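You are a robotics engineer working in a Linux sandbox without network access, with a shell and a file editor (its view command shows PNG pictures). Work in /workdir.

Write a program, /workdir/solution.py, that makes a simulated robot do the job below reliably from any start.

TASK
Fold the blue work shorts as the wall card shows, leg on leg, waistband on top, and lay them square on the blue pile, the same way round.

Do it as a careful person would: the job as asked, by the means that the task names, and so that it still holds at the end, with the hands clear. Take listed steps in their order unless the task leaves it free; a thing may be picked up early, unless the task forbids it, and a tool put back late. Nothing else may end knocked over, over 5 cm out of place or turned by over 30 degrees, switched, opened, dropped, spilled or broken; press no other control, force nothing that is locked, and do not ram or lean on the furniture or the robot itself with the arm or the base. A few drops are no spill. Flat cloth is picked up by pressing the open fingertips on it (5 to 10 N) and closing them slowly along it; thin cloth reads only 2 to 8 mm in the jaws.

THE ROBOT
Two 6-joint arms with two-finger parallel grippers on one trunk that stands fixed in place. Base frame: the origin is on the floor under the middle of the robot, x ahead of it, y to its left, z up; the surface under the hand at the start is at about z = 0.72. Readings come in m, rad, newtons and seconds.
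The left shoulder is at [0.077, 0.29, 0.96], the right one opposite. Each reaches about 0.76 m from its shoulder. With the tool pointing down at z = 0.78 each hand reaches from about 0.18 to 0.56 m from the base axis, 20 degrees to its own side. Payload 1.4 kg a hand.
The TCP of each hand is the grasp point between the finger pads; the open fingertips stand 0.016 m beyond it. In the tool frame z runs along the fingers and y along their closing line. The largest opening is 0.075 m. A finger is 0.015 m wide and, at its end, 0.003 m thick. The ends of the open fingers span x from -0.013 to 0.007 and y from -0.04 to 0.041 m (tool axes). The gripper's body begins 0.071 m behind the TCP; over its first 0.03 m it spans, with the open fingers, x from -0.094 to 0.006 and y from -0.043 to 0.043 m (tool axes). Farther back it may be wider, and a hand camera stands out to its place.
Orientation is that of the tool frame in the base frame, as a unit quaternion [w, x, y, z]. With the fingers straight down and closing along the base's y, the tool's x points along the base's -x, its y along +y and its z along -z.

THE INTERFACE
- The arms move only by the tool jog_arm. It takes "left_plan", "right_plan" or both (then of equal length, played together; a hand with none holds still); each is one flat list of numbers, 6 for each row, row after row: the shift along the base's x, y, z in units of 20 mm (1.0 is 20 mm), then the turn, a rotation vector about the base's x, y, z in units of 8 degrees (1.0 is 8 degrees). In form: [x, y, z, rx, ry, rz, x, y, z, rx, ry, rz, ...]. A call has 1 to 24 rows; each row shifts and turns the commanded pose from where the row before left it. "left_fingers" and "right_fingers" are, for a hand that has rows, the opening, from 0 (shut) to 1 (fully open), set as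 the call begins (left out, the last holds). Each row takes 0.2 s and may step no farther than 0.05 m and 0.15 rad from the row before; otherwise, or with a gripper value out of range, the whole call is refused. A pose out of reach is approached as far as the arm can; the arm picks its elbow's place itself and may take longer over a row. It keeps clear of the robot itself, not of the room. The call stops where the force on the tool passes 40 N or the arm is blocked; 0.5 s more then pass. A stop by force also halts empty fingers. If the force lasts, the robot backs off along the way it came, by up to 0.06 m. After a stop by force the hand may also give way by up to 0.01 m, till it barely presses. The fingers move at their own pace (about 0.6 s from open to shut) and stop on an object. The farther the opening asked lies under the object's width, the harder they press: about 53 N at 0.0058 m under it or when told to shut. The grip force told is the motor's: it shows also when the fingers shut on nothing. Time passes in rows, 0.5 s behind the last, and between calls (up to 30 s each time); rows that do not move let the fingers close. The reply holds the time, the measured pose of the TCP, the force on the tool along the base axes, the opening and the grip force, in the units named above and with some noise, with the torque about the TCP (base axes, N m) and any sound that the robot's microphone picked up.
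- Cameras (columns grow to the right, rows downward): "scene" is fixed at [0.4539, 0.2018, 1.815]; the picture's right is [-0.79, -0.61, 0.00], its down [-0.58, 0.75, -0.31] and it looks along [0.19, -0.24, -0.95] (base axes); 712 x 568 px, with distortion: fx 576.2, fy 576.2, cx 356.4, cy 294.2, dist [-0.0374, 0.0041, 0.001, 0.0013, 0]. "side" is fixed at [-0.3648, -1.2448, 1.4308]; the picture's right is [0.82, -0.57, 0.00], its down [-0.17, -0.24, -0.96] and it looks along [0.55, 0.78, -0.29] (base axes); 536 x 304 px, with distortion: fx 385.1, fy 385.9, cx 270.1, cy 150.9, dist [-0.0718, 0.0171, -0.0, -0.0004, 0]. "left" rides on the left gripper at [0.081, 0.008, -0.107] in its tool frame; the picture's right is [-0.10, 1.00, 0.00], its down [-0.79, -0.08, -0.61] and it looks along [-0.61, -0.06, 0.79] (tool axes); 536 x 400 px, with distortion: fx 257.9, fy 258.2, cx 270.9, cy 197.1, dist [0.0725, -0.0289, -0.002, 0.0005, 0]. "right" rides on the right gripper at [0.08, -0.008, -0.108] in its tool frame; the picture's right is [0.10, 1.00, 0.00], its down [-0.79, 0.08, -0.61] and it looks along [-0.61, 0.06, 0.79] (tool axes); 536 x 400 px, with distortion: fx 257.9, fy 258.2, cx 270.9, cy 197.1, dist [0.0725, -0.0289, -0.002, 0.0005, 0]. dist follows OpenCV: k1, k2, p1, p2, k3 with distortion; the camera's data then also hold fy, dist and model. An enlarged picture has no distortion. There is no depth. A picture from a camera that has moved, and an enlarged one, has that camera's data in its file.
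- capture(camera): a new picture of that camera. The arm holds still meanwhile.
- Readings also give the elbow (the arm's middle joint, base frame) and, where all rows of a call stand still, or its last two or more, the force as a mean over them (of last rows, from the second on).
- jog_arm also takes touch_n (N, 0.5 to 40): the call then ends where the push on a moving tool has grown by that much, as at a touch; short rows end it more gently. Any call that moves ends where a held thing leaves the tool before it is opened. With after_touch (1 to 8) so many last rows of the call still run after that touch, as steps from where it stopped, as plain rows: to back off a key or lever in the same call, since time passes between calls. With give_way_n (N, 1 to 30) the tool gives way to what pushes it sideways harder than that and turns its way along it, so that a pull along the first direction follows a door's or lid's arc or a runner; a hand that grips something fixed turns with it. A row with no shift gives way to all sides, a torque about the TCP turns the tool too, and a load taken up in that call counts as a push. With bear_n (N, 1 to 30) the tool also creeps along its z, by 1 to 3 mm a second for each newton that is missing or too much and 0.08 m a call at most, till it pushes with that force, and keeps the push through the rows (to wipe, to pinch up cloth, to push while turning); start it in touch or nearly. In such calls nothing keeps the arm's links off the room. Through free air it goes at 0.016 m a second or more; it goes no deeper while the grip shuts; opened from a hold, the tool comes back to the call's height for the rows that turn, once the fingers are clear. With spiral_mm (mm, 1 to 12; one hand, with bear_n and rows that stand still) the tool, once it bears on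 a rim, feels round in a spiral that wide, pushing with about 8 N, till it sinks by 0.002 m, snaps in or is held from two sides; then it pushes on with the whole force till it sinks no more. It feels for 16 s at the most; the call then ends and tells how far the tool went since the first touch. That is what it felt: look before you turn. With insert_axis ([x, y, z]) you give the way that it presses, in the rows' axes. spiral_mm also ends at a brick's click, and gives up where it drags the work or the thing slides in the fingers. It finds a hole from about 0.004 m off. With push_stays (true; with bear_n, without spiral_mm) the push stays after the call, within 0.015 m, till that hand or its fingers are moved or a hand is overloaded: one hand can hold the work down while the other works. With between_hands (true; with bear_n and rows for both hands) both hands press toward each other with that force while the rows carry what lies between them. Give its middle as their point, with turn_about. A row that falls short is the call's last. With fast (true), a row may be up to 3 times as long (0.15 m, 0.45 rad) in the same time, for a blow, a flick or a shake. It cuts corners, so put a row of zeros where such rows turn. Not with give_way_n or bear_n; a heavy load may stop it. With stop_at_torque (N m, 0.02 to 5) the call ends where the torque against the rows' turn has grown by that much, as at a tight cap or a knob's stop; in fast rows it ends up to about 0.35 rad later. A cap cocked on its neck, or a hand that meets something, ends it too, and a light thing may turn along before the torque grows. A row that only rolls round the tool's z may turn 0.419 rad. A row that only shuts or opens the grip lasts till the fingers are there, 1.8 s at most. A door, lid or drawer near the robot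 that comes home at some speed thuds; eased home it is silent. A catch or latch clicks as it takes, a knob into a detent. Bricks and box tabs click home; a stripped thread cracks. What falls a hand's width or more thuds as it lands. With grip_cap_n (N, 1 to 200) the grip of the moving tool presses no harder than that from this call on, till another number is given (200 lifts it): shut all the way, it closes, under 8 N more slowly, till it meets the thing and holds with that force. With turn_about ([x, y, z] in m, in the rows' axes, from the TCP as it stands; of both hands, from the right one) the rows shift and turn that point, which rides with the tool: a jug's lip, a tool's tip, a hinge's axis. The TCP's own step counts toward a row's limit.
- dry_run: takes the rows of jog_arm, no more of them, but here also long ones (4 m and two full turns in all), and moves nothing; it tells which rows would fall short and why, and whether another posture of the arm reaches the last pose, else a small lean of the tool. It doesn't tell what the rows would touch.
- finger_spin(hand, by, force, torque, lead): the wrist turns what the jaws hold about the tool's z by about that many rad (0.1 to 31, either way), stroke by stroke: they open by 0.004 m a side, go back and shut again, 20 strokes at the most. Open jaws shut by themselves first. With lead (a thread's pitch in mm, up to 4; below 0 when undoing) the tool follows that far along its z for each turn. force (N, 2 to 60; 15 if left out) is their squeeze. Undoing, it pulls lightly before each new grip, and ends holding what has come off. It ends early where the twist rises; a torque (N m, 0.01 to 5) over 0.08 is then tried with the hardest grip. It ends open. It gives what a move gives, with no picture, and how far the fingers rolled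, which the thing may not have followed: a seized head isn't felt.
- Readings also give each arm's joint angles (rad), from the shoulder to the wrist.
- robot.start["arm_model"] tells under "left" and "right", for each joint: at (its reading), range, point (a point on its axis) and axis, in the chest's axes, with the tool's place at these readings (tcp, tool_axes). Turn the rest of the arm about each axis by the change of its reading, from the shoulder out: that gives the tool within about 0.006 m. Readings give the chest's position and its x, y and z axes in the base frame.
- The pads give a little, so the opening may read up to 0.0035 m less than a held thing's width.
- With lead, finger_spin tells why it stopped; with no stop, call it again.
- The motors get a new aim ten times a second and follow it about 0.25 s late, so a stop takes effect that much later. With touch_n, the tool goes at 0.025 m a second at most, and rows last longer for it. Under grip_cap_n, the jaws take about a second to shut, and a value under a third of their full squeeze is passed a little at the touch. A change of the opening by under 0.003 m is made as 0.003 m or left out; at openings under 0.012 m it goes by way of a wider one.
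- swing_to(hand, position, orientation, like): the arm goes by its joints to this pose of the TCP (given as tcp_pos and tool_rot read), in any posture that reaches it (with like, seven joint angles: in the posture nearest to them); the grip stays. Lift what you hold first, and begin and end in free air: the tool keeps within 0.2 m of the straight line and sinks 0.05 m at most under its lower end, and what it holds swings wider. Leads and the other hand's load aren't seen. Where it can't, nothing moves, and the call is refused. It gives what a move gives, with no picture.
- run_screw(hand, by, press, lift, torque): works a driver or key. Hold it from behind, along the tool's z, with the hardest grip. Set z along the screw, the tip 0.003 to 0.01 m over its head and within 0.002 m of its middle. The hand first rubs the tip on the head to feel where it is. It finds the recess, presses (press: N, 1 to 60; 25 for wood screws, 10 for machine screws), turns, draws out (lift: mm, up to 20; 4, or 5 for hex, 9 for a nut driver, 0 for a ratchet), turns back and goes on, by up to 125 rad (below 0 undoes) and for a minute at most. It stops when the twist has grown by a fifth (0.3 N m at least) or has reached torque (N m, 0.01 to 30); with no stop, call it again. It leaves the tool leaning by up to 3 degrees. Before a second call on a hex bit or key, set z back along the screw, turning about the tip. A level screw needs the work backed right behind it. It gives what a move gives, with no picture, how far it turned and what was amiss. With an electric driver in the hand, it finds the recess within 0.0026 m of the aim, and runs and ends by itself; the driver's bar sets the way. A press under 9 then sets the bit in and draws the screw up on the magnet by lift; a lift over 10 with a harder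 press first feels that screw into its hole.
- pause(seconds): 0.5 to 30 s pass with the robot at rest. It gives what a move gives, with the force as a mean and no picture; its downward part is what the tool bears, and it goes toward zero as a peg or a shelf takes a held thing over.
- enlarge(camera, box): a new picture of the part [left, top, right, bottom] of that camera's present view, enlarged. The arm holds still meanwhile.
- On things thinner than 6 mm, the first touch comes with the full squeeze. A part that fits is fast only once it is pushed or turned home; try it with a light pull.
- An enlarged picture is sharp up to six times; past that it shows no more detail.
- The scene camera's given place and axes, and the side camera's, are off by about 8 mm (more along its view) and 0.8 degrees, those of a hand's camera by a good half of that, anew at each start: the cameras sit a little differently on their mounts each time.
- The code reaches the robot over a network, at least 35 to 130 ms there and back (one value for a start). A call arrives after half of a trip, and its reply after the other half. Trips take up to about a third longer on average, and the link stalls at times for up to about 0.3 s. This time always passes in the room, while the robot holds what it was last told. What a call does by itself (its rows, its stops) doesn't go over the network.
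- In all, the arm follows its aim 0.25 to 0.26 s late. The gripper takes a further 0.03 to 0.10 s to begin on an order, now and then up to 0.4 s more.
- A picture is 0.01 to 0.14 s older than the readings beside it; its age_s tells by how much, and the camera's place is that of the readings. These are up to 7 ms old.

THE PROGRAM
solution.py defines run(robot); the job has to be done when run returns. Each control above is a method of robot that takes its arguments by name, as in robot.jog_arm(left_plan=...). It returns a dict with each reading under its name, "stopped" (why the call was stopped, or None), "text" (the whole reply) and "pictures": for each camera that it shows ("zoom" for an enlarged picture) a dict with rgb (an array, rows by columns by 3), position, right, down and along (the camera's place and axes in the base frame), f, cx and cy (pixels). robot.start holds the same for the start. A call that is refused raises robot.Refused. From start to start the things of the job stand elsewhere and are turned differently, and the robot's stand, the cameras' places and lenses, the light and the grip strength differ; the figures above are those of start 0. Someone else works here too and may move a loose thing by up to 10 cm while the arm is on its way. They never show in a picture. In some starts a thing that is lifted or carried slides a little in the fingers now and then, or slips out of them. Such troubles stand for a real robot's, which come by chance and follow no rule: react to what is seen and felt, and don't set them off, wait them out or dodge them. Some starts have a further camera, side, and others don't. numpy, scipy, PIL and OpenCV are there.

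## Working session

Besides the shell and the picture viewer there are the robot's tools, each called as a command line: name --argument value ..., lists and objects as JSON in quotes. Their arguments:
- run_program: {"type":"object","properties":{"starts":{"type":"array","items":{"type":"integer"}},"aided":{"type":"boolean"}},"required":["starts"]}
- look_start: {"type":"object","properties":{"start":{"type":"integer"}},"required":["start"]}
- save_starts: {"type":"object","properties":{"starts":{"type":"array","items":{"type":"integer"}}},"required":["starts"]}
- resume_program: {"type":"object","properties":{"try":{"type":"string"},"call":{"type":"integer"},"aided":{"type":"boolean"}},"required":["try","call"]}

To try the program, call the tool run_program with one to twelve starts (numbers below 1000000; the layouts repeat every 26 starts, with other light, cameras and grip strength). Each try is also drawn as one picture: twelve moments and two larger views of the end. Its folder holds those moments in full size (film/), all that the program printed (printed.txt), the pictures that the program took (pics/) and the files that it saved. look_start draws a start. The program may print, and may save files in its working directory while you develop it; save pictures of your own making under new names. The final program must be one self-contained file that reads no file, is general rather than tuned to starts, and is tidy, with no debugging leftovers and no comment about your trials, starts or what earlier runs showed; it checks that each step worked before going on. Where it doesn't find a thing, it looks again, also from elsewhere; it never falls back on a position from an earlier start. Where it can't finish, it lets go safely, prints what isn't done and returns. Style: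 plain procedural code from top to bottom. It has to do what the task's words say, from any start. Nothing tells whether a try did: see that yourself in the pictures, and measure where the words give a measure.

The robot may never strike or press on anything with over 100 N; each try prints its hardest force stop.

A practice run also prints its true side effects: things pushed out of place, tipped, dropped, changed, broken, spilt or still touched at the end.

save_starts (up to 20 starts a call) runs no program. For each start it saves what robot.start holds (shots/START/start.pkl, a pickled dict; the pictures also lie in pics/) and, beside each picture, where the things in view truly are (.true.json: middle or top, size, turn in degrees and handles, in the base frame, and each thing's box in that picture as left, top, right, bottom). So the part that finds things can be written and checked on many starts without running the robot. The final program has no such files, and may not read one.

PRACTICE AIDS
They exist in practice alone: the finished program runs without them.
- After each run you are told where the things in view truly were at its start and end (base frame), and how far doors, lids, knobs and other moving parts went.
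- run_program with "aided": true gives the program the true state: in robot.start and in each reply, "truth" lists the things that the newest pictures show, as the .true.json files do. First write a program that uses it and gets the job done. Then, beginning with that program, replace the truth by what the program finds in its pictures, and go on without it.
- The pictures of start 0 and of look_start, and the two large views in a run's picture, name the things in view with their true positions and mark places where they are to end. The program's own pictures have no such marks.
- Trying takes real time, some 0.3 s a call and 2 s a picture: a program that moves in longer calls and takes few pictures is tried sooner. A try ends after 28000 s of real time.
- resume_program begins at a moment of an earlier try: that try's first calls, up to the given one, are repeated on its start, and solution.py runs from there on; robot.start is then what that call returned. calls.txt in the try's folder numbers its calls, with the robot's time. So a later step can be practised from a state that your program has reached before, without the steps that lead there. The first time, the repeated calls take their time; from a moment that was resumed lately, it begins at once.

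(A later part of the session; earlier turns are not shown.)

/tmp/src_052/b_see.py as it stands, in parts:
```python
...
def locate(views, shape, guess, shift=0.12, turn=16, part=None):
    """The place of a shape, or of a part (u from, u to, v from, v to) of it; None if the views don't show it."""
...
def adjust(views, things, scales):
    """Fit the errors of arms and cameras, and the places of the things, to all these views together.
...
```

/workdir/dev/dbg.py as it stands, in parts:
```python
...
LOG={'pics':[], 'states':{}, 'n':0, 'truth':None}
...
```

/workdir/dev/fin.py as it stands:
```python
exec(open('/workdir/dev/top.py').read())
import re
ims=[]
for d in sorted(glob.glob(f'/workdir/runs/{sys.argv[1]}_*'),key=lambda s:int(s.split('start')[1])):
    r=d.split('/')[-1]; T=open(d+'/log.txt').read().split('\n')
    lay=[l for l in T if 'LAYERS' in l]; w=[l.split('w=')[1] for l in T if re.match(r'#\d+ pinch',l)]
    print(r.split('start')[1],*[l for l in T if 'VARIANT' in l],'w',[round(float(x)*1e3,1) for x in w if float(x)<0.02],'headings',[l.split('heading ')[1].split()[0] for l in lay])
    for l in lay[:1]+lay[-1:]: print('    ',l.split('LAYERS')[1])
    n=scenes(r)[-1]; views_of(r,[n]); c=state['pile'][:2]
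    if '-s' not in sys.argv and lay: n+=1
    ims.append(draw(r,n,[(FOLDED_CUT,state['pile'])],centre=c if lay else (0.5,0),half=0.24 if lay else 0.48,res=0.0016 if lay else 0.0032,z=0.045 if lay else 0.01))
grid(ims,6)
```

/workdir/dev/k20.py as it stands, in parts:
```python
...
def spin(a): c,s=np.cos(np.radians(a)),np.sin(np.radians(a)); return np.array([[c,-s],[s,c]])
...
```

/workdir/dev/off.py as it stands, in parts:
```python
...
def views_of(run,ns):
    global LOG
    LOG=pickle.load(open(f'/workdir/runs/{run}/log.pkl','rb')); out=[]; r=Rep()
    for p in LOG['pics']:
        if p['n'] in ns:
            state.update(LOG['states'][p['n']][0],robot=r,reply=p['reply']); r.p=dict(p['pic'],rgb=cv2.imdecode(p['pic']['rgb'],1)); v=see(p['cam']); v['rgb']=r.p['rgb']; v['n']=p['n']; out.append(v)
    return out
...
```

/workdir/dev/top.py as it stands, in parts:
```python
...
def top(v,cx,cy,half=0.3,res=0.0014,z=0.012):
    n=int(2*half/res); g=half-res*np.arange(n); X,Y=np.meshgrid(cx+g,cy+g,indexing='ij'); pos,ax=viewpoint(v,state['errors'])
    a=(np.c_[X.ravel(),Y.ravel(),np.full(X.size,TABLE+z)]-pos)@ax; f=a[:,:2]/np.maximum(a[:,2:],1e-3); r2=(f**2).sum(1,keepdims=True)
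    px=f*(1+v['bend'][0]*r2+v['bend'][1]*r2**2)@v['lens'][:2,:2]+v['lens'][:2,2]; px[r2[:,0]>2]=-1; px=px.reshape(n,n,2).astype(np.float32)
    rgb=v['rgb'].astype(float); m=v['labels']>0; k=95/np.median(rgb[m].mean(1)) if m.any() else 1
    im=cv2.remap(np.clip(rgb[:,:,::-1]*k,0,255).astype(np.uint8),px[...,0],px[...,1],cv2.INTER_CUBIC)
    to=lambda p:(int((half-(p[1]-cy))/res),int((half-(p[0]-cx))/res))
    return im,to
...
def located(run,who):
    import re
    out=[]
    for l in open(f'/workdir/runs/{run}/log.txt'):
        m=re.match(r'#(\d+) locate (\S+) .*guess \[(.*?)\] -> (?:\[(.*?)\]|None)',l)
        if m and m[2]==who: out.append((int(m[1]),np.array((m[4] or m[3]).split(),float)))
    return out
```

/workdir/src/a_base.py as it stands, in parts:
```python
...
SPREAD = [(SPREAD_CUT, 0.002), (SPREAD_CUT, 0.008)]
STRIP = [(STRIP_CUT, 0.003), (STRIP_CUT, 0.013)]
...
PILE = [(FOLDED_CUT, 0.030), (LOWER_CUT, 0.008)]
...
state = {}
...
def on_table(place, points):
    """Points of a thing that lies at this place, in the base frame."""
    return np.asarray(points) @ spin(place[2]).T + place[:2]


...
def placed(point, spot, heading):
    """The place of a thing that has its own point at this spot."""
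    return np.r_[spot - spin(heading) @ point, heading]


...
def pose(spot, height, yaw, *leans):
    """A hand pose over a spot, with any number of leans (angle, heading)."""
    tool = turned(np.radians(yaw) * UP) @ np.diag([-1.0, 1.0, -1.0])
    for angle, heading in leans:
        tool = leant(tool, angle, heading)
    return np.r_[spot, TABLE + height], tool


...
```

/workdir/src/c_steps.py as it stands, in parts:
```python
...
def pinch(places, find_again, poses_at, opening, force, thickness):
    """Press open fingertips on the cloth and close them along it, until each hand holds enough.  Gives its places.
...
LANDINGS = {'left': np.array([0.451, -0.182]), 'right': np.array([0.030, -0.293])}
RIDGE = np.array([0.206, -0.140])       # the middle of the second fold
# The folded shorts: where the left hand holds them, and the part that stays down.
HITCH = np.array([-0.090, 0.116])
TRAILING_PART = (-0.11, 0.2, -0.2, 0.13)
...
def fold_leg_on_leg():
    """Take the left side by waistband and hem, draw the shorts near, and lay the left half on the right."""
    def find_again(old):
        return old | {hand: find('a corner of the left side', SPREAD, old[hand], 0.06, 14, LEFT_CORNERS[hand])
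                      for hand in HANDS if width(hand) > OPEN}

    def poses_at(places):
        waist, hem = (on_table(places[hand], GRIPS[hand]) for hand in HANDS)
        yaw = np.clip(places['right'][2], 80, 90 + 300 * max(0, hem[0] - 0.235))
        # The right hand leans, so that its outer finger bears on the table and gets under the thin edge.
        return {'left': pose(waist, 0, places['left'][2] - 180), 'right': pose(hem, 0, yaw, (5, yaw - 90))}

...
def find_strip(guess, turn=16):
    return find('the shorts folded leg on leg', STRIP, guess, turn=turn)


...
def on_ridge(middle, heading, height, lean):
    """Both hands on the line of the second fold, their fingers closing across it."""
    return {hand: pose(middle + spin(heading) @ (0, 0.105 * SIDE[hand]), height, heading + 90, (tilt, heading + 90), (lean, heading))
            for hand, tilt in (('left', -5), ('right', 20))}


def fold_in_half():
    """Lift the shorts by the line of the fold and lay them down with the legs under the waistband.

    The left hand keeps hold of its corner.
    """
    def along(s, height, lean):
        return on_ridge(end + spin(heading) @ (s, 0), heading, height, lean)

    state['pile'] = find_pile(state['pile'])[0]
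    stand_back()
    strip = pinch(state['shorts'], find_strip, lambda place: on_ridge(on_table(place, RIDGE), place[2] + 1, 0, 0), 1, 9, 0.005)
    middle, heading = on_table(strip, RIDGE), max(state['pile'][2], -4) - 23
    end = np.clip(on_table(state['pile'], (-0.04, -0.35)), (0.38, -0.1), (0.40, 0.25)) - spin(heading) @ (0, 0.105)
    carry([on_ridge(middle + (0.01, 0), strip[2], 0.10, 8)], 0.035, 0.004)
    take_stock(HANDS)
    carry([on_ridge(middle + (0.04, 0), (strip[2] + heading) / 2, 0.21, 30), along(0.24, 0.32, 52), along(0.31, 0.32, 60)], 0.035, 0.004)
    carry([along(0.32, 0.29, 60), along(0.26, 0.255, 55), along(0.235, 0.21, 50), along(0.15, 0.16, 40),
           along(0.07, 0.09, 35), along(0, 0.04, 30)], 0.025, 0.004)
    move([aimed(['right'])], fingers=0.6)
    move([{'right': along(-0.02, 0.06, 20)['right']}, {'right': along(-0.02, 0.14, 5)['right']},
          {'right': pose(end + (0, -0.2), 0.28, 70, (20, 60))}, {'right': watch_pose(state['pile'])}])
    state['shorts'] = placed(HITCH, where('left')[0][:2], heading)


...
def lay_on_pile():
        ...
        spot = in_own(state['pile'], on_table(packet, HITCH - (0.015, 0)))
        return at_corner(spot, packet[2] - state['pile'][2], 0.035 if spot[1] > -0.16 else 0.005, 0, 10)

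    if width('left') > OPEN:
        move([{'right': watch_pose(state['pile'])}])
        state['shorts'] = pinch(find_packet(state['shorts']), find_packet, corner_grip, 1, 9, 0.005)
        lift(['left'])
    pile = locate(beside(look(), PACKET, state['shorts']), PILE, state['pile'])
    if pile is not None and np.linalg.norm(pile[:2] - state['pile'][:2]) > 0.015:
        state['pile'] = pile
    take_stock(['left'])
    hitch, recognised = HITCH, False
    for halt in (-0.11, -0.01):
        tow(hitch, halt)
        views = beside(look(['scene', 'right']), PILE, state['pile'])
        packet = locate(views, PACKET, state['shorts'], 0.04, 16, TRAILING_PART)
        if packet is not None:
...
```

```bash
cd /workdir && for d in runs/062_* runs/052_* runs/050_* runs/057_*; do echo -n "$(basename $d) "; grep "shorts err" $d/log.txt | sed 's/shorts err.*pile err in frame//' | tr '\n' ' '; grep "locate lay_on_pile \['s', 'l', 'r'\]" $d/log.txt | sed 's/.*guess//' | cut -c1-70; done; grep -A6 FITS runs/062_start9/log.txt | cut -c1-220; grep -E "find_pile" runs/062_start9/log.txt | cut -c1-200
```

```text
062_start0  [-1.557  1.798 -0.492]  [0.402 0.532 6.917] -> None agree 0.14 differ 0.00 doubt [0.264 0.302
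062_start11  [-0.925 -7.051  0.675]  [0.394 0.561 8.518] -> [0.395 0.563 8.7  ] agree 0.77 differ 0.00 dou
062_start18  [-0.216  6.369  0.262]  [ 0.359  0.478 -4.419] -> [ 0.362  0.476 -4.466] agree 0.64 differ 0.
062_start20  [-2.728  3.479  0.044]  [ 0.429  0.564 -3.016] -> [ 0.433  0.563 -2.448] agree 0.80 differ 0.
062_start21  [-0.534  0.18  -0.324]  [0.402 0.435 0.846] -> [0.404 0.436 1.573] agree 0.74 differ 0.00 dou
062_start23  [-3.404  3.173 -0.403]  [ 0.35   0.569 -8.636] -> [ 0.355  0.566 -7.962] agree 0.72 differ 0.
062_start24  [-1.016  2.191 -0.25 ]  [0.37  0.423 3.843] -> [0.372 0.422 4.459] agree 0.75 differ 0.01 dou
062_start25  [-2.536  5.377 -0.996]  [0.439 0.4   5.692] -> [0.441 0.398 6.453] agree 0.68 differ 0.00 dou
062_start35  [-0.783 15.44  -0.89 ]  [0.377 0.606 2.524] -> [0.38  0.592 2.257] agree 0.69 differ 0.01 dou
062_start44  [-1.642  5.504  0.1  ]  [ 0.358  0.48  -4.602] -> [ 0.362  0.476 -4.558] agree 0.52 differ 0.
062_start45  [-0.708 -2.261  0.407]  [0.406 0.597 5.303] -> [0.407 0.597 5.696] agree 0.74 differ 0.00 dou
062_start9  [-0.405 17.909  0.147]  [0.377 0.61  2.484] -> [0.38  0.593 2.021] agree 0.52 differ 0.00 dou
052_start30  [-1.764  1.955 -0.407]  [0.468 0.631 3.791] -> [0.47  0.63  4.318] agree 0.78 differ 0.00 dou
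052_start33  [ 1.031  2.553 -0.08 ]  [ 0.419  0.565 -6.199] -> [ 0.418  0.564 -6.005] agree 0.82 differ 0.
052_start34  [-0.633  0.032  0.003]  [0.419 0.498 3.904] -> [0.421 0.498 4.658] agree 0.81 differ 0.04 dou
052_start37  [-0.592 -2.71   0.714]  [0.395 0.564 8.811] -> [0.396 0.566 8.814] agree 0.69 differ 0.00 dou
052_start39  [ 0.499 -8.867  0.144]  [0.332 0.474 4.15 ] -> [0.331 0.481 3.765] agree 0.64 differ 0.03 dou
052_start40  [-0.805  7.308 -0.401]  [ 0.357  0.504 -0.045] -> [0.359 0.501 0.62 ] agree 0.79 differ 0.06 
052_start42  [ 0.096  7.686 -0.372]  [0.351 0.559 2.817] -> [0.353 0.555 3.545] agree 0.64 differ 0.06 dou
052_start43  [-1.913  4.32   0.323]  [ 0.432  0.461 -0.866] -> [0.433 0.458 0.108] agree 0.82 differ 0.00 
052_start53  [-2.087  2.362 -0.586]  [0.481 0.508 3.429] -> [0.484 0.506 4.266] agree 0.79 differ 0.00 dou
052_start54  [-4.461  4.199  0.487]  [0.408 0.445 1.864] -> [0.414 0.444 2.348] agree 0.63 differ 0.05 dou
052_start55  [-2.178  2.334 -0.409]  [ 0.488  0.536 -9.317] -> [ 0.49   0.535 -8.949] agree 0.86 differ 0.
052_start61  [ 0.969 13.921 -0.267]  [0.375 0.604 2.186] -> [0.377 0.595 2.487] agree 0.65 differ 0.00 dou
050_start26  [ 0.533  1.367 -0.627]  [0.405 0.528 6.549] -> [0.406 0.529 6.819] agree 0.68 differ 0.00 dou
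050_start27  [-2.528  1.669 -0.363]  [0.48  0.507 3.865] -> [0.48  0.505 4.554] agree 0.48 differ 0.00 dou
050_start28  [-4.412  4.779  0.409]  [0.407 0.449 2.27 ] -> [0.411 0.448 3.221] agree 0.85 differ 0.00 dou
050_start29  [-1.329  2.036 -0.517]  [ 0.488  0.535 -9.269] -> [ 0.489  0.535 -9.024] agree 0.81 differ 0.
050_start31  [ 1.518  6.935 -0.765]  [ 0.476  0.578 -3.213] -> [ 0.477  0.573 -2.269] agree 0.73 differ 0.
050_start32  [-3.026  4.71  -0.199]  [ 0.406  0.522 10.032] -> [ 0.409  0.519 10.635] agree 0.82 differ 0.
050_start35  [ 0.843 15.269 -0.174]  [0.376 0.606 2.484] -> [0.378 0.591 2.387] agree 0.69 differ 0.00 dou
050_start36  [-2.469 -2.747 -0.506]  [0.352 0.529 2.354] -> None agree 0.17 differ 0.00 doubt [0.264 0.623
050_start38  [ 0.55   1.383 -0.3  ]  [  0.416   0.444 -10.409] -> [  0.417   0.444 -10.04 ] agree 0.72 dif
050_start41  [-1.3    1.875 -0.026]  [0.387 0.416 1.224] -> [0.389 0.415 1.462] agree 0.71 differ 0.01 dou
050_start44  [-1.085  5.772  0.13 ]  [ 0.358  0.48  -4.597] -> [ 0.362  0.475 -4.581] agree 0.53 differ 0.
050_start45  [ 0.009 -2.047  0.322]  [0.406 0.597 5.259] -> [0.407 0.597 5.67 ] agree 0.80 differ 0.00 dou
057_start0  [-1.358  1.858 -0.343]  [0.402 0.532 7.037] -> None agree 0.20 differ 0.00 doubt [0.237 0.335
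057_start11  [-1.453 -7.536  0.563]  [0.393 0.561 8.368] -> [0.394 0.564 8.839] agree 0.75 differ 0.00 dou
057_start18  [-0.984  6.555  0.35 ]  [ 0.359  0.479 -4.374] -> [ 0.363  0.475 -4.504] agree 0.66 differ 0.
057_start3  [-1.936  2.1   -0.346]  [ 0.488  0.535 -9.463] -> [ 0.489  0.535 -8.938] agree 0.71 differ 0.
057_start5  [-0.818  4.021 -0.292]  [ 0.476  0.579 -3.201] -> [ 0.477  0.569 -2.115] agree 0.83 differ 0.
057_start9  [-0.548 16.776 -0.063]  [0.376 0.609 2.532] -> [0.379 0.593 2.23 ] agree 0.50 differ 0.00 dou
FITS [0.42 0.73 0.5  0.7  0.82 0.8  1.   0.74 0.82 0.83 1.   0.55 0.92] 0.76
#19 find_pile    t=20.2 l p=[0.26  0.471 1.028] e=[-0.  0. -2.] r=[ 0.  0. -0.] z=[ 0.26  0.16 -0.95] F=[1.0, 1.6, 2.1] w=0.0749
#19 find_pile    t=20.2 r p=[0.38  0.077 1.031] e=[ 0. -3.  1.] r=[ 0. -0. -1.] z=[ 0.23  0.46 -0.86] F=[-1.9, -2.7, -1.9] w=0.0749
#23 find_pile    t=22.7 l p=[0.289 0.422 1.03 ] e=[-1.  1. -0.] r=[-0.  0. -0.] z=[ 0.31  0.14 -0.94] F=[1.2, 1.2, -0.2] w=0.0749
#24 locate find_pile ['s', 'l', 'r', 'l'] guess [ 0.465  0.571 -0.228] -> [0.396 0.621 1.894] agree 0.38 differ 0.00 doubt [0.085 0.056 0.383] n 357
FITS [0.72 1.   0.72 0.9  0.96 0.94 1.   0.95 1.   0.92 0.96 0.85 0.98 0.64 0.58 0.87 0.83] 0.87
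#25 stand_back   t=38.2 l p=[0.254 0.262 1.048] e=[-1.  2. -2.] r=[-0.  0.  0.] z=[ 0.3  -0.14 -0.94] F=[0.3, 1.8, -1.6] w=0.0749
#25 stand_back   t=38.2 r p=[ 0.255 -0.26   1.048] e=[ 0. -0. -2.] r=[-0.  0. -0.] z=[ 0.31  0.14 -0.94] F=[0.1, 1.3, -0.7] w=0.0749
survey [0.252 0.017 1.386] [0.378 0.609 2.521]
    scene [-0.   0.  -0.  -0.   0.  -0.  -0.2 -0.1 -0.6] [  0.3   0.7 -20.1]
    left [-0.3  3.2 -3.7  5.2 -0.7 -0.9 -0.1 -0.1 -0.3] [ 2.8  2.4 -6.5]
    right [ 0.5  0.2 -0.2  0.4  0.9 -2.6 -0.6  0.3  0. ] [-0.7  3.3 -4.9]
#19 find_pile    t=20.2 l p=[0.26  0.471 1.028] e=[-0.  0. -2.] r=[ 0.  0. -0.] z=[ 0.26  0.16 -0.95] F=[1.0, 1.6, 2.1] w=0.0749
#19 find_pile    t=20.2 r p=[0.38  0.077 1.031] e=[ 0. -3.  1.] r=[ 0. -0. -1.] z=[ 0.23  0.46 -0.86] F=[-1.9, -2.7, -1.9] w=0.0749
#23 find_pile    t=22.7 l p=[0.289 0.422 1.03 ] e=[-1.  1. -0.] r=[-0.  0. -0.] z=[ 0.31  0.14 -0.94] F=[1.2, 1.2, -0.2] w=0.0749
#24 locate find_pile ['s', 'l', 'r', 'l'] guess [ 0.465  0.571 -0.228] -> [0.396 0.621 1.894] agree 0.38 differ 0.00 doubt [0.085 0.056 0.383] n 357
#126 find_pile    t=160.2 l p=[0.259 0.508 1.032] e=[-1. -1.  2.] r=[-0. -1. -1.] z=[ 0.28  0.15 -0.95] F=[2.1, 0.0, 0.2] w=0.0749
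#126 find_pile    t=160.2 r p=[0.38  0.078 1.033] e=[-0. -2.  3.] r=[ 0. -0. -0.] z=[ 0.24  0.47 -0.85] F=[-4.1, -5.2, -4.4] w=0.0749
#129 TRUTH find_pile [[0.202, -0.056, 0.741], [0.194, -0.077, 0.722], [0.687, -0.044, 0.723], [0.685, -0.044, 0.735]] top 0.744 centre [0.46  0.054] open 0.5
#130 find_pile    t=162.6 l p=[0.289 0.461 1.032] e=[-1.  2.  2.] r=[ 0. -0.  0.] z=[ 0.31  0.15 -0.94] F=[1.8, 0.8, 2.1] w=0.0749
#131 TRUTH find_pile [[0.202, -0.056, 0.741], [0.194, -0.077, 0.722], [0.687, -0.044, 0.723], [0.685, -0.044, 0.735]] top 0.744 centre [0.46  0.054] open 0.5
#131 locate find_pile ['s', 'l', 'r', 'l'] guess [0.378 0.609 2.521] -> [0.377 0.61  2.484] agree 0.59 differ 0.00 doubt [0.045 0.047 0.271] n 463
```

```bash
cd /workdir && nproc && cat > dev/k22.py <<'EOF'
import os; os.environ['OMP_NUM_THREADS']=os.environ['OPENBLAS_NUM_THREADS']='1'
exec(open('/workdir/dev/top.py').read())
import re,time,copy,multiprocessing as mp
cv2.setNumThreads(1)
def tplace(c,own):
    c=np.array(c)[:,:2]; own=np.array(own); a=c-c.mean(0); b=own-own.mean(0)
    th=np.degrees(np.arctan2((b[:,0]*a[:,1]-b[:,1]*a[:,0]).sum(),(a*b).sum())); return placed(own.mean(0),c.mean(0),th)
OWN=np.array([[0,.317],[0,-.317],[.479,-.196],[.479,.196]])
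def job(r):
    n,pile=located(r,'find_pile')[0]; vs=views_of(r,range(n+1)); e0=copy.deepcopy(state['errors']); h0=state['home']; out=[]
    ts=[t for p in LOG['pics'] if p['n']<=n for t in p['truth'] or [] if 'own_corners' in t]; S=tplace(ts[-1]['own_corners'],OWN); P=LOG['pile']
    for sc in SC:
        state['errors']=copy.deepcopy(e0); t=time.process_time()
        (h,p),f=adjust(vs,[(SPREAD,h0),(PILE,pile)],sc); d=h[2]-S[2]; fr=placed(S[:2],h[:2],d)
        out.append([*((p-np.r_[on_table(fr,P[:2]),P[2]+d])*[1e3,1e3,1]),np.mean(f),np.mean(f[-4:]),time.process_time()-t])
    return r,np.array(out)
SC=eval(sys.argv[1])
runs=[d.split('/')[-1] for R in sys.argv[2:] for d in sorted(glob.glob(f'/workdir/runs/{R}_*'))]
with mp.Pool() as p: res=p.map(job,runs,1)
for r,o in res: print(f'{r:12s}',' | '.join('%5.1f %5.1f %4.1f %.2f %.2f'%tuple(x[:5]) for x in o))
a=np.array([o for _,o in res]); print(a.mean(0)); print(a.std(0))
EOF
time python dev/k22.py "[(2,0.7),(6,2,0.7),(10,4,1.5,0.7),(2,2,0.7)]" 062 052
```

```text
2
Still running in the background as job /tmp/bash_jobs.1000/637f3a12b3bc (pid 13044).
```

```bash
cat /tmp/bash_jobs.1000/637f3a12b3bc/stdout /tmp/bash_jobs.1000/637f3a12b3bc/stderr
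```

```text
2
062_start0    -1.6   1.8 -0.5 0.90 0.75 |  -1.5   1.8 -0.5 0.90 0.75 |  -1.5   1.8 -0.5 0.90 0.75 |  -1.5   1.8 -0.5 0.90 0.75
062_start11   -0.9  -7.0  0.6 0.82 0.73 |  -0.9  -6.9  0.6 0.81 0.73 |  -1.0  -6.8  0.6 0.82 0.73 |  -0.9  -6.9  0.6 0.82 0.73
062_start18   -0.2   6.4  0.3 0.92 0.86 |  -0.2   6.3  0.3 0.92 0.86 |  -0.2   6.3  0.3 0.92 0.86 |  -0.2   6.3  0.3 0.92 0.86
062_start20   -2.7   3.5  0.0 0.91 0.82 |  -2.7   3.5  0.0 0.91 0.82 |  -2.7   3.4  0.0 0.91 0.82 |  -2.7   3.5  0.0 0.91 0.82
062_start21   -0.5   0.2 -0.3 0.86 0.73 |  -0.5   0.2 -0.3 0.86 0.73 |  -0.5   0.2 -0.4 0.86 0.73 |  -0.5   0.2 -0.3 0.86 0.73
062_start23   -1.5   2.4  0.8 0.79 0.80 |  -1.5   2.4  0.8 0.79 0.80 |  -1.5   2.4  0.7 0.79 0.81 |  -1.5   2.4  0.8 0.79 0.80
062_start24   -1.0   2.2 -0.3 0.92 0.85 |  -1.0   2.2 -0.2 0.92 0.85 |  -1.0   2.1 -0.2 0.92 0.85 |  -1.0   2.2 -0.3 0.92 0.85
062_start25   -2.5   5.4 -1.0 0.89 0.82 |  -2.6   5.3 -1.0 0.89 0.82 |  -2.6   5.3 -1.0 0.90 0.82 |  -2.6   5.4 -1.0 0.89 0.82
062_start35   -0.8  14.4 -0.9 0.87 0.71 |  -0.8  14.5 -0.9 0.87 0.71 |  -0.8  14.6 -0.8 0.87 0.71 |  -0.8  14.5 -0.9 0.87 0.71
062_start44   -1.6   5.5  0.1 0.93 0.88 |  -1.6   5.5  0.1 0.93 0.88 |  -1.6   5.4  0.1 0.93 0.88 |  -1.6   5.5  0.1 0.93 0.88
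062_start45   -0.7  -2.3  0.4 0.90 0.82 |  -0.7  -2.2  0.4 0.90 0.82 |  -0.7  -2.1  0.4 0.90 0.82 |  -0.7  -2.2  0.4 0.90 0.82
062_start9    -0.4  17.9  0.1 0.87 0.73 |  -0.4  17.8  0.2 0.87 0.73 |  -0.4  17.8  0.2 0.87 0.73 |  -0.4  17.9  0.1 0.87 0.73
052_start30   -1.8   2.0 -0.4 0.93 0.88 |  -1.8   2.0 -0.4 0.93 0.88 |  -1.7   1.9 -0.4 0.93 0.88 |  -1.8   2.0 -0.4 0.93 0.88
052_start33    1.0   2.6 -0.1 0.90 0.81 |   1.3   2.5 -0.1 0.90 0.82 |   1.2   2.5 -0.1 0.90 0.82 |   1.0   2.6 -0.1 0.90 0.81
052_start34   -0.6   0.0  0.0 0.90 0.78 |  -0.6   0.0  0.0 0.90 0.78 |  -0.6   0.0  0.0 0.90 0.78 |  -0.6   0.0  0.0 0.90 0.78
052_start37   -0.6  -3.8  0.7 0.82 0.72 |  -0.6  -3.4  0.7 0.81 0.71 |  -0.6  -3.5  0.7 0.82 0.72 |  -0.6  -3.6  0.7 0.82 0.72
052_start39    0.5  -9.9  0.1 0.86 0.74 |   0.5  -9.8  0.1 0.86 0.74 |   0.5  -9.8  0.1 0.86 0.74 |   0.5  -9.8  0.1 0.86 0.74
052_start40   -0.8   7.3 -0.4 0.86 0.81 |  -0.8   7.3 -0.4 0.86 0.81 |  -0.8   7.3 -0.4 0.86 0.81 |  -0.8   7.3 -0.4 0.86 0.81
052_start42    0.1   7.7 -0.4 0.92 0.84 |   0.1   7.6 -0.4 0.92 0.84 |   0.1   7.6 -0.4 0.92 0.84 |   0.1   7.6 -0.4 0.92 0.84
052_start43   -1.9   4.3  0.3 0.89 0.86 |  -1.9   4.3  0.3 0.89 0.86 |  -2.0   4.3  0.3 0.89 0.85 |  -1.9   4.3  0.3 0.89 0.86
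052_start53   -2.1   2.4 -0.6 0.91 0.85 |  -2.1   2.4 -0.6 0.91 0.85 |  -2.1   2.4 -0.6 0.91 0.85 |  -2.1   2.4 -0.6 0.91 0.85
052_start54   -4.5   4.2  0.5 0.92 0.84 |  -4.5   4.1  0.5 0.91 0.84 |  -4.4   4.1  0.5 0.91 0.84 |  -4.5   4.2  0.5 0.92 0.84
052_start55   -2.2   2.3 -0.4 0.93 0.86 |  -2.1   2.4 -0.4 0.93 0.86 |  -2.2   2.4 -0.4 0.93 0.86 |  -2.2   2.3 -0.4 0.93 0.86
052_start61    1.0  13.9 -0.3 0.88 0.78 |   1.0  14.0 -0.3 0.88 0.77 |   1.0  14.0 -0.3 0.88 0.78 |   1.0  13.8 -0.3 0.88 0.77
[[-1.098  3.478 -0.06   0.888  0.802  8.94 ]
 [-1.085  3.491 -0.061  0.888  0.802 11.316]
 [-1.09   3.485 -0.065  0.888  0.803 14.67 ]
 [-1.1    3.48  -0.062  0.888  0.802 10.816]]
[[1.21  6.102 0.47  0.038 0.054 1.664]
 [1.232 6.067 0.469 0.038 0.055 2.111]
 [1.226 6.058 0.464 0.038 0.054 2.608]
 [1.212 6.07  0.469 0.038 0.054 2.296]]

real	9m45.968s
user	18m31.320s
sys	0m0.786s
```

```bash
cd /workdir && cp -r src /tmp/src_062 && python - <<'EOF'
s=open('src/c_steps.py').read()
def rep(a,b):
    global s
    assert s.count(a)==1,a
    s=s.replace(a,b)
rep("pose(hem, 0, yaw, (5, yaw - 90))","pose(hem, 0.002, yaw, (5, yaw - 90))")
rep("np.linalg.norm(pile[:2] - state['pile'][:2]) > 0.015:","np.linalg.norm(pile[:2] - state['pile'][:2]) > 0.025:")
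rep("""RIDGE = np.array([0.206, -0.140])       # the middle of the second fold
""","""RIDGE = np.array([0.206, -0.140])       # the middle of the second fold
OUTER_LEG = (-0.1, 0.3, -0.4, -0.06)    # the edges that set its direction
""")
rep("""    def along(s, height, lean):
        return on_ridge(end + spin(heading) @ (s, 0), heading, height, lean)

""","""    def find_again(old):
        whole = find_strip(old)
        leg = locate(state['views'], STRIP, whole, 0.02, 4, OUTER_LEG)
        return whole if leg is None else placed(RIDGE, on_table(whole, RIDGE), leg[2])

    def along(s, height, lean):
        return on_ridge(end + spin(heading) @ (s, 0), heading, height, lean)

""")
rep("strip = pinch(state['shorts'], find_strip, lambda place: on_ridge(on_table(place, RIDGE), place[2] + 1, 0, 0), 1, 9, 0.005)",
    "strip = pinch(state['shorts'], find_again, lambda place: on_ridge(on_table(place, RIDGE), place[2] + 0.6, 0, 0), 1, 9, 0.005)")
open('src/c_steps.py','w').write(s)
EOF
python dev/mk.py dev
```

```text
(no output)
```

run_program --starts '[9,11,45,23,24,31,39,18,25,41,32,36]' --aided true

```text
start 9: the program ran to its end; ended at 225 s after 170 calls; force stops 0; side effects: none; picture: runs/063_start9/film.png
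truly, at the start (base frame, m): blue work shorts middle [0.496, 0.024, 0.723], its own corners (two of the hem, then the upper outer ends) [[0.252, 0.336, 0.726], [0.264, -0.298, 0.726], [0.741, -0.17, 0.727], [0.733, 0.223, 0.731]], the middle of its top edge [0.738, 0.028, 0.722], 100% lying open
truly, at the end (base frame, m): blue work shorts middle [0.378, 0.617, 0.761], its own corners (two of the hem, then the upper outer ends) [[0.444, 0.449, 0.755], [0.461, 0.453, 0.763], [0.52, 0.547, 0.756], [0.53, 0.562, 0.77]], the middle of its top edge [0.526, 0.744, 0.758], 30% lying open; folded blue work shorts middle [0.388, 0.592, 0.744], turned -88.0 degrees; folded blue work shorts middle [0.369, 0.589, 0.728], turned -91.0 degrees; door lever middle [-0.011, 0.816, 1.021], turned to -0.0 degrees (shut 0.0, open 40.0)
truly, parts that move: door lever turns from 0 (shut) to 40 (open) degrees: -0 at the start, -0 to -0 on the way, -0 at the end
The shorts lie folded on the pile.

start 11: the program ran to its end; ended at 223 s after 170 calls; force stops 0; side effects: none; picture: runs/063_start11/film.png
truly, at the start (base frame, m): blue work shorts middle [0.421, 0.045, 0.723], its own corners (two of the hem, then the upper outer ends) [[0.183, 0.362, 0.726], [0.183, -0.272, 0.726], [0.662, -0.154, 0.727], [0.662, 0.239, 0.731]], the middle of its top edge [0.663, 0.045, 0.722], 100% lying open; folded blue work shorts middle [0.394, 0.563, 0.744], turned -82.0 degrees; folded blue work shorts middle [0.376, 0.564, 0.728], turned -84.0 degrees
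truly, at the end (base frame, m): blue work shorts middle [0.379, 0.588, 0.761], its own corners (two of the hem, then the upper outer ends) [[0.47, 0.42, 0.76], [0.495, 0.437, 0.757], [0.538, 0.553, 0.757], [0.529, 0.575, 0.77]], the middle of its top edge [0.493, 0.746, 0.758], 31% lying open; folded blue work shorts middle [0.394, 0.563, 0.744], turned -82.0 degrees; folded blue work shorts middle [0.376, 0.564, 0.728], turned -84.0 degrees
truly, parts that move: door lever turns from 0 (shut) to 40 (open) degrees: -0 at the start, -0 to -0 on the way, -0 at the end
The shorts lie folded on the pile.

start 45: the program ran to its end; ended at 224 s after 170 calls; force stops 0; side effects: none; picture: runs/063_start45/film.png
truly, at the start (base frame, m): blue work shorts middle [0.434, 0.077, 0.723], its own corners (two of the hem, then the upper outer ends) [[0.202, 0.398, 0.726], [0.191, -0.236, 0.726], [0.672, -0.126, 0.727], [0.679, 0.267, 0.731]], the middle of its top edge [0.676, 0.073, 0.722], 100% lying open
truly, at the end (base frame, m): blue work shorts middle [0.39, 0.627, 0.761], its own corners (two of the hem, then the upper outer ends) [[0.463, 0.461, 0.754], [0.48, 0.459, 0.756], [0.554, 0.58, 0.758], [0.544, 0.595, 0.769]], the middle of its top edge [0.525, 0.773, 0.759], 31% lying open; folded blue work shorts middle [0.406, 0.598, 0.744], turned -85.0 degrees; folded blue work shorts middle [0.387, 0.597, 0.728], turned -87.0 degrees
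truly, parts that move: door lever turns from 0 (shut) to 40 (open) degrees: -0 at the start, -0 to -0 on the way, -0 at the end
The shorts lie folded on the pile.

start 23: the program ran to its end; ended at 239 s after 176 calls; force stops 0; side effects: none; picture: runs/063_start23/film.png
truly, at the start (base frame, m): blue work shorts middle [0.418, 0.023, 0.723], its own corners (two of the hem, then the upper outer ends) [[0.174, 0.335, 0.726], [0.187, -0.299, 0.726], [0.664, -0.171, 0.726], [0.655, 0.222, 0.731]], the middle of its top edge [0.66, 0.028, 0.722], 100% lying open; folded blue work shorts middle [0.365, 0.561, 0.744], turned -99.0 degrees; folded blue work shorts middle [0.349, 0.571, 0.728], turned -102.0 degrees
truly, at the end (base frame, m): blue work shorts middle [0.361, 0.59, 0.76], its own corners (two of the hem, then the upper outer ends) [[0.379, 0.404, 0.766], [0.431, 0.429, 0.76], [0.502, 0.506, 0.754], [0.493, 0.497, 0.764]], the middle of its top edge [0.533, 0.681, 0.774], 32% lying open; folded blue work shorts middle [0.365, 0.561, 0.744], turned -99.0 degrees; folded blue work shorts middle [0.349, 0.571, 0.728], turned -102.0 degrees
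truly, parts that move: door lever turns from 0 (shut) to 40 (open) degrees: -0 at the start, -0 to -0 on the way, -0 at the end
# 83 hover True ["left hand out of reach, approached as far as the arm can: row 12 (row 12: the arm would meet the robot's body; short by 0.004 m and 0.0 rad)"]
The shorts lie folded on the pile.

start 24: the program ran to its end; ended at 219 s after 170 calls; force stops 0; side effects: none; picture: runs/063_start24/film.png
truly, at the start (base frame, m): blue work shorts middle [0.453, -0.144, 0.723], its own corners (two of the hem, then the upper outer ends) [[0.209, 0.168, 0.726], [0.222, -0.466, 0.726], [0.698, -0.337, 0.727], [0.69, 0.055, 0.731]], the middle of its top edge [0.695, -0.139, 0.722], 100% lying open; folded blue work shorts middle [0.376, 0.421, 0.744], turned -86.0 degrees; folded blue work shorts middle [0.357, 0.419, 0.728], turned -89.0 degrees
truly, at the end (base frame, m): blue work shorts middle [0.351, 0.441, 0.761], its own corners (two of the hem, then the upper outer ends) [[0.423, 0.292, 0.753], [0.436, 0.272, 0.766], [0.512, 0.378, 0.758], [0.503, 0.395, 0.77]], the middle of its top edge [0.499, 0.574, 0.756], 32% lying open; folded blue work shorts middle [0.376, 0.421, 0.744], turned -86.0 degrees; folded blue work shorts middle [0.357, 0.419, 0.728], turned -89.0 degrees
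truly, parts that move: door lever turns from 0 (shut) to 40 (open) degrees: -0 at the start, -0 to -0 on the way, -0 at the end
The shorts lie folded on the pile.

start 31: the program ran to its end; ended at 250 s after 183 calls; force stops 0; side effects: none; picture: runs/063_start31/film.png
truly, at the start (base frame, m): blue work shorts middle [0.548, 0.026, 0.723], its own corners (two of the hem, then the upper outer ends) [[0.315, 0.346, 0.727], [0.306, -0.288, 0.727], [0.787, -0.176, 0.727], [0.792, 0.217, 0.731]], the middle of its top edge [0.79, 0.022, 0.722], 100% lying open; 22 mm equal elbow middle [0.604, -0.496, 1.048], turned -106.0 degrees
truly, at the end (base frame, m): blue work shorts middle [0.466, 0.594, 0.76], its own corners (two of the hem, then the upper outer ends) [[0.503, 0.398, 0.752], [0.522, 0.413, 0.757], [0.63, 0.554, 0.757], [0.613, 0.534, 0.763]], the middle of its top edge [0.619, 0.728, 0.772], 33% lying open; folded blue work shorts middle [0.485, 0.569, 0.744], turned -93.0 degrees; folded blue work shorts middle [0.464, 0.572, 0.728], turned -96.0 degrees; door lever middle [0.039, 0.816, 1.021], turned to -0.0 degrees (shut 0.0, open 40.0)
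truly, parts that move: door lever turns from 0 (shut) to 40 (open) degrees: -0 at the start, -0 to -0 on the way, -0 at the end
The shorts lie folded on the pile.

start 39: the program ran to its end; ended at 221 s after 170 calls; force stops 0; side effects: none; picture: runs/063_start39/film.png
truly, at the start (base frame, m): blue work shorts middle [0.462, -0.086, 0.723], its own corners (two of the hem, then the upper outer ends) [[0.215, 0.224, 0.726], [0.234, -0.41, 0.726], [0.709, -0.277, 0.727], [0.697, 0.115, 0.731]], the middle of its top edge [0.704, -0.079, 0.722], 100% lying open
truly, at the end (base frame, m): blue work shorts middle [0.308, 0.498, 0.761], its own corners (two of the hem, then the upper outer ends) [[0.355, 0.314, 0.759], [0.395, 0.34, 0.759], [0.461, 0.435, 0.756], [0.456, 0.437, 0.773]], the middle of its top edge [0.464, 0.622, 0.768], 32% lying open; folded blue work shorts middle [0.33, 0.48, 0.744], turned -86.0 degrees; folded blue work shorts middle [0.311, 0.478, 0.728], turned -89.0 degrees
truly, parts that move: door lever turns from 0 (shut) to 40 (open) degrees: -0 at the start, -0 to -0 on the way, -0 at the end
The shorts lie folded on the pile.

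start 18: the program ran to its end; ended at 216 s after 170 calls; force stops 0; side effects: none; picture: runs/063_start18/film.png
truly, at the start (base frame, m): blue work shorts middle [0.441, -0.081, 0.723], its own corners (two of the hem, then the upper outer ends) [[0.192, 0.227, 0.727], [0.214, -0.406, 0.727], [0.689, -0.271, 0.727], [0.675, 0.121, 0.731]], the middle of its top edge [0.683, -0.073, 0.722], 100% lying open
truly, at the end (base frame, m): blue work shorts middle [0.349, 0.494, 0.76], its own corners (two of the hem, then the upper outer ends) [[0.384, 0.314, 0.753], [0.402, 0.312, 0.758], [0.492, 0.416, 0.756], [0.49, 0.415, 0.772]], the middle of its top edge [0.519, 0.6, 0.769], 31% lying open; folded blue work shorts middle [0.366, 0.474, 0.744], turned -95.0 degrees; folded blue work shorts middle [0.346, 0.48, 0.728], turned -97.0 degrees
truly, parts that move: door lever turns from 0 (shut) to 40 (open) degrees: -0 at the start, -0 to -0 on the way, -0 at the end
The shorts lie folded on the pile.

start 25: the program ran to its end; ended at 220 s after 170 calls; force stops 0; side effects: none; picture: runs/063_start25/film.png
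truly, at the start (base frame, m): blue work shorts middle [0.459, -0.13, 0.723], its own corners (two of the hem, then the upper outer ends) [[0.232, 0.195, 0.727], [0.21, -0.438, 0.727], [0.693, -0.336, 0.727], [0.707, 0.056, 0.731]], the middle of its top edge [0.701, -0.138, 0.722], 100% lying open; folded blue work shorts middle [0.445, 0.401, 0.744], turned -84.0 degrees; folded blue work shorts middle [0.426, 0.401, 0.728], turned -87.0 degrees; 22 mm equal elbow middle [0.554, -0.646, 1.048], turned -106.0 degrees
truly, at the end (base frame, m): blue work shorts middle [0.431, 0.41, 0.761], its own corners (two of the hem, then the upper outer ends) [[0.519, 0.25, 0.763], [0.539, 0.263, 0.757], [0.586, 0.378, 0.748], [0.583, 0.359, 0.763]], the middle of its top edge [0.563, 0.548, 0.774], 31% lying open; folded blue work shorts middle [0.445, 0.402, 0.744], turned -84.0 degrees; folded blue work shorts middle [0.426, 0.401, 0.728], turned -87.0 degrees
truly, parts that move: door lever turns from 0 (shut) to 40 (open) degrees: -0 at the start, -0 to -0 on the way, -0 at the end
The shorts lie folded on the pile.

start 41: the program ran to its end; ended at 226 s after 170 calls; force stops 0; side effects: none; picture: runs/063_start41/film.png
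truly, at the start (base frame, m): blue work shorts middle [0.507, -0.14, 0.723], its own corners (two of the hem, then the upper outer ends) [[0.258, 0.168, 0.726], [0.28, -0.465, 0.726], [0.755, -0.33, 0.727], [0.741, 0.062, 0.731]], the middle of its top edge [0.749, -0.132, 0.722], 100% lying open
truly, at the end (base frame, m): blue work shorts middle [0.369, 0.435, 0.761], its own corners (two of the hem, then the upper outer ends) [[0.419, 0.257, 0.752], [0.448, 0.268, 0.759], [0.526, 0.376, 0.757], [0.523, 0.382, 0.771]], the middle of its top edge [0.522, 0.569, 0.762], 31% lying open; folded blue work shorts middle [0.392, 0.414, 0.744], turned -89.0 degrees; folded blue work shorts middle [0.372, 0.411, 0.728], turned -92.0 degrees; door lever middle [-0.011, 0.666, 1.021], turned to -0.0 degrees (shut 0.0, open 40.0)
truly, parts that move: door lever turns from 0 (shut) to 40 (open) degrees: -0 at the start, -0 to -0 on the way, -0 at the end
The shorts lie folded on the pile.

start 32: the program ran to its end; ended at 226 s after 170 calls; force stops 0; side effects: none; picture: runs/063_start32/film.png
truly, at the start (base frame, m): blue work shorts middle [0.464, -0.032, 0.723], its own corners (two of the hem, then the upper outer ends) [[0.233, 0.29, 0.726], [0.22, -0.344, 0.726], [0.701, -0.235, 0.727], [0.709, 0.157, 0.731]], the middle of its top edge [0.706, -0.037, 0.722], 100% lying open
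truly, at the end (base frame, m): blue work shorts middle [0.393, 0.535, 0.761], its own corners (two of the hem, then the upper outer ends) [[0.48, 0.374, 0.758], [0.503, 0.386, 0.759], [0.558, 0.502, 0.756], [0.549, 0.506, 0.768]], the middle of its top edge [0.52, 0.692, 0.761], 32% lying open; folded blue work shorts middle [0.418, 0.518, 0.744], turned -80.0 degrees; folded blue work shorts middle [0.401, 0.52, 0.728], turned -83.0 degrees; door lever middle [-0.011, 0.766, 1.021], turned to -0.0 degrees (shut 0.0, open 40.0)
truly, parts that move: door lever turns from 0 (shut) to 40 (open) degrees: -0 at the start, -0 to -0 on the way, -0 at the end
The shorts lie folded on the pile.

start 36: the program ran to its end; ended at 229 s after 170 calls; force stops 0; side effects: none; picture: runs/063_start36/film.png
truly, at the start (base frame, m): blue work shorts middle [0.441, -0.037, 0.723], its own corners (two of the hem, then the upper outer ends) [[0.216, 0.289, 0.726], [0.191, -0.345, 0.726], [0.675, -0.245, 0.727], [0.689, 0.148, 0.731]], the middle of its top edge [0.683, -0.046, 0.722], 100% lying open
truly, at the end (base frame, m): blue work shorts middle [0.331, 0.542, 0.761], its own corners (two of the hem, then the upper outer ends) [[0.384, 0.368, 0.755], [0.439, 0.392, 0.748], [0.487, 0.486, 0.756], [0.477, 0.485, 0.769]], the middle of its top edge [0.48, 0.674, 0.766], 32% lying open; folded blue work shorts middle [0.345, 0.532, 0.744], turned -87.0 degrees; folded blue work shorts middle [0.325, 0.53, 0.728], turned -90.0 degrees
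truly, parts that move: door lever turns from 0 (shut) to 40 (open) degrees: -0 at the start, -0 to -0 on the way, -0 at the end
The shorts lie folded on the pile.
```

```bash
cd /workdir; python dev/k11.py 063; python dev/k18.py 063; python dev/fin.py 063 | grep -v "^    "
```

```text
063_start9   headings [-2.3 -2.  -2.4] edges [ 1. 14.  6. -2.] size [ -2. -22.] mid [4. 5.] centre [-9. 25.] nl [-127.  157.] nr [-138. -102.] own [-89. 121.] top 0.778
063_start11  headings [4.5 3.7 3.1] edges [ 7.  6.  2. 12.] size [-13.   0.] mid [6. 3.] centre [-11.  27.] nl [-132.  151.] nr [-117. -124.] own [-89. 105.] top 0.783
063_start18  headings [-3.6 -3.7 -4.7] edges [-13.   0.   2.  -2.] size [ -0. -14.] mid [-6. -4.] centre [-19.  18.] nl [-130.  156.] nr [-152. -111.] own [-87. 124.] top 0.778
063_start23  headings [-2.2 -2.9 -0.9] edges [6. 6. 8. 0.] size [  3. -10.] mid [5. 2.] centre [-8. 28.] nl [-128.  159.] nr [-133. -125.] own [-85. 121.] top 0.782
063_start24  headings [-1.4 -2.6  5.2] edges [-5.  6. -5. -2.] size [  6. -15.] mid [-8.  0.] centre [-24.  22.] nl [-144.  156.] nr [-118. -129.] own [-91. 118.] top 0.789
063_start25  headings [ 0.8 -1.4 -0.8] edges [  8.  -0.  -1. -18.] size [-10. -17.] mid [ 4. -9.] centre [-13.   9.] nl [-127.  139.] nr [-131. -135.] own [-93. 111.] top 0.778
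063_start31  headings [ 3.8  1.9 -0.4] edges [ -2. -11.   7.  13.] size [15. 19.] mid [-1. -3.] centre [-20.  24.] nl [-139.  157.] nr [-141. -132.] own [-99. 120.] top 0.778
063_start32  headings [ 0.1 -0.5 -0.1] edges [ 3.  6. -4. -3.] size [-6. -9.] mid [-1.  2.] centre [-22.  21.] nl [-136.  156.] nr [-136. -128.] own [-91. 118.] top 0.78
063_start36  headings [-2.4 -3.  -1.4] edges [  3.  -7.   3. -10.] size [ -0. -10.] mid [  2. -11.] centre [-13.  11.] nl [-129.  149.] nr [-136. -135.] own [-91. 110.] top 0.788
063_start39  headings [-5.7 -5.6 -4. ] edges [-14.  -9.   5.   1.] size [ 3. -6.] mid [-9. -9.] centre [-21.  19.] nl [-133.  160.] nr [-153. -123.] own [-83. 115.] top 0.785
063_start41  headings [-0.2  0.  -0.2] edges [-4.  1. -6. -6.] size [-2. -7.] mid [-5. -2.] centre [-23.  21.] nl [-142.  153.] nr [-143. -124.] own [-91. 114.] top 0.78
063_start45  headings [2.4 1.9 2.8] edges [-2. 14.  7.  5.] size [  2. -10.] mid [4. 7.] centre [-13.  30.] nl [-141.  155.] nr [-128. -111.] own [-95. 109.] top 0.777
[-0.5 -1.2 -0.3 -0.5 -8.3 -0.3 -1.5] [2.9 2.6 2.8 7.  9.9 5.2 5.4]
063  31 L 5    5   20   -1    6  485 |    4   14   -6   -1  494 |  -32   31 |  -19  -15 |   43 -161
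063  32 L 6    2   23   -4    7  486 |   -0   25   -5    3  493 |  -27   16 |  -25   -7 |   58 -141
063   9 L 9    5   25    0   10  478 |    4   28   -3    4  494 |  -22    9 |  -17   -4 |   65 -136
063  36 L10    5   15   -4    1  485 |    4   13   -2   -2  493 |  -66   10 |  -57  -19 |   67 -130
063  11 L11    9   15    2   19  484 |    9   13    3   16  492 |  -30    9 |  -28  -10 |   60 -142
063  39 L13    5   11   -3   -1  486 |    3   10   -3   -3  493 |  -42    3 |  -40  -26 |   63 -134
063  41 L15    4   16   -0    5  485 |    6   16   -2    1  494 |  -50   27 |  -29  -11 |   56 -144
063  18 L18    2   24   -5   -7  487 |   -0   22   -5   -9  494 |  -23   17 |  -18   -0 |   57 -147
063  45 L19   10   27   -5   13  488 |    9   29   -4   11  493 |  -16   24 |  -17    4 |   52 -148
063  23 L23    6    4    2    3  488 |    6    3    2   -1  493 |  -50  -13 |  -48  -32 |   67 -125
063  24 L24   -1   25   -4   11  484 |   -1   26   -4    6  494 |  -18   32 |  -12   21 |   56 -142
063  25 L25    3   18   -6  -11  487 |    1   17   -6  -13  495 |  -27   11 |  -22   -9 |   63 -136
mean       [   4.   19.   -2.    5.  485.    4.   18.   -3.    1.  494.  -34.   15.
  -28.   -9.   59. -140.]
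sd         [ 3.  6.  3.  8.  3.  3.  8.  3.  8.  1. 15. 12. 13. 13.  7.  9.]
9 w [2.9, 2.2, 8.3, 6.5] headings ['-22.4', '-36.2', '-27.7', '-0.7']
11 w [2.9, 2.3, 7.2, 7.9] headings ['-15.0', '-39.8', '-32.9', '6.7']
18 w [4.1, 2.2, 10.1, 8.2] headings ['-21.6', '-24.9', '-21.7', '-2.3']
23 w [4.2, 2.3, 6.0, 8.1] headings ['-10.9', '-15.4', '-14.9', '1.1']
24 w [3.2, 2.1, 8.0, 7.2] headings ['-24.3', '-40.4', '-34.6', '-1.1']
25 w [4.0, 2.4, 8.3, 7.3] headings ['-21.1', '-46.1', '-33.2', '3.8']
31 w [2.9, 0.0, 2.3, 6.5, 8.3] headings ['-24.8', '-45.7', '-36.1', '2.1']
32 w [2.8, 2.2, 8.4, 8.1] headings ['-22.7', '-47.2', '-36.0', '1.4']
36 w [2.7, 2.2, 7.2, 10.9] headings ['-17.2', '-29.4', '-25.7', '2.6']
39 w [3.8, 2.2, 6.8, 8.8] headings ['-21.6', '-28.9', '-22.9', '-3.4']
41 w [2.7, 2.6, 7.1, 8.3] headings ['-23.6', '-39.4', '-33.0', '-0.0']
45 w [2.9, 2.1, 6.3, 7.2] headings ['-25.5', '-46.6', '-38.5', '1.9']
```

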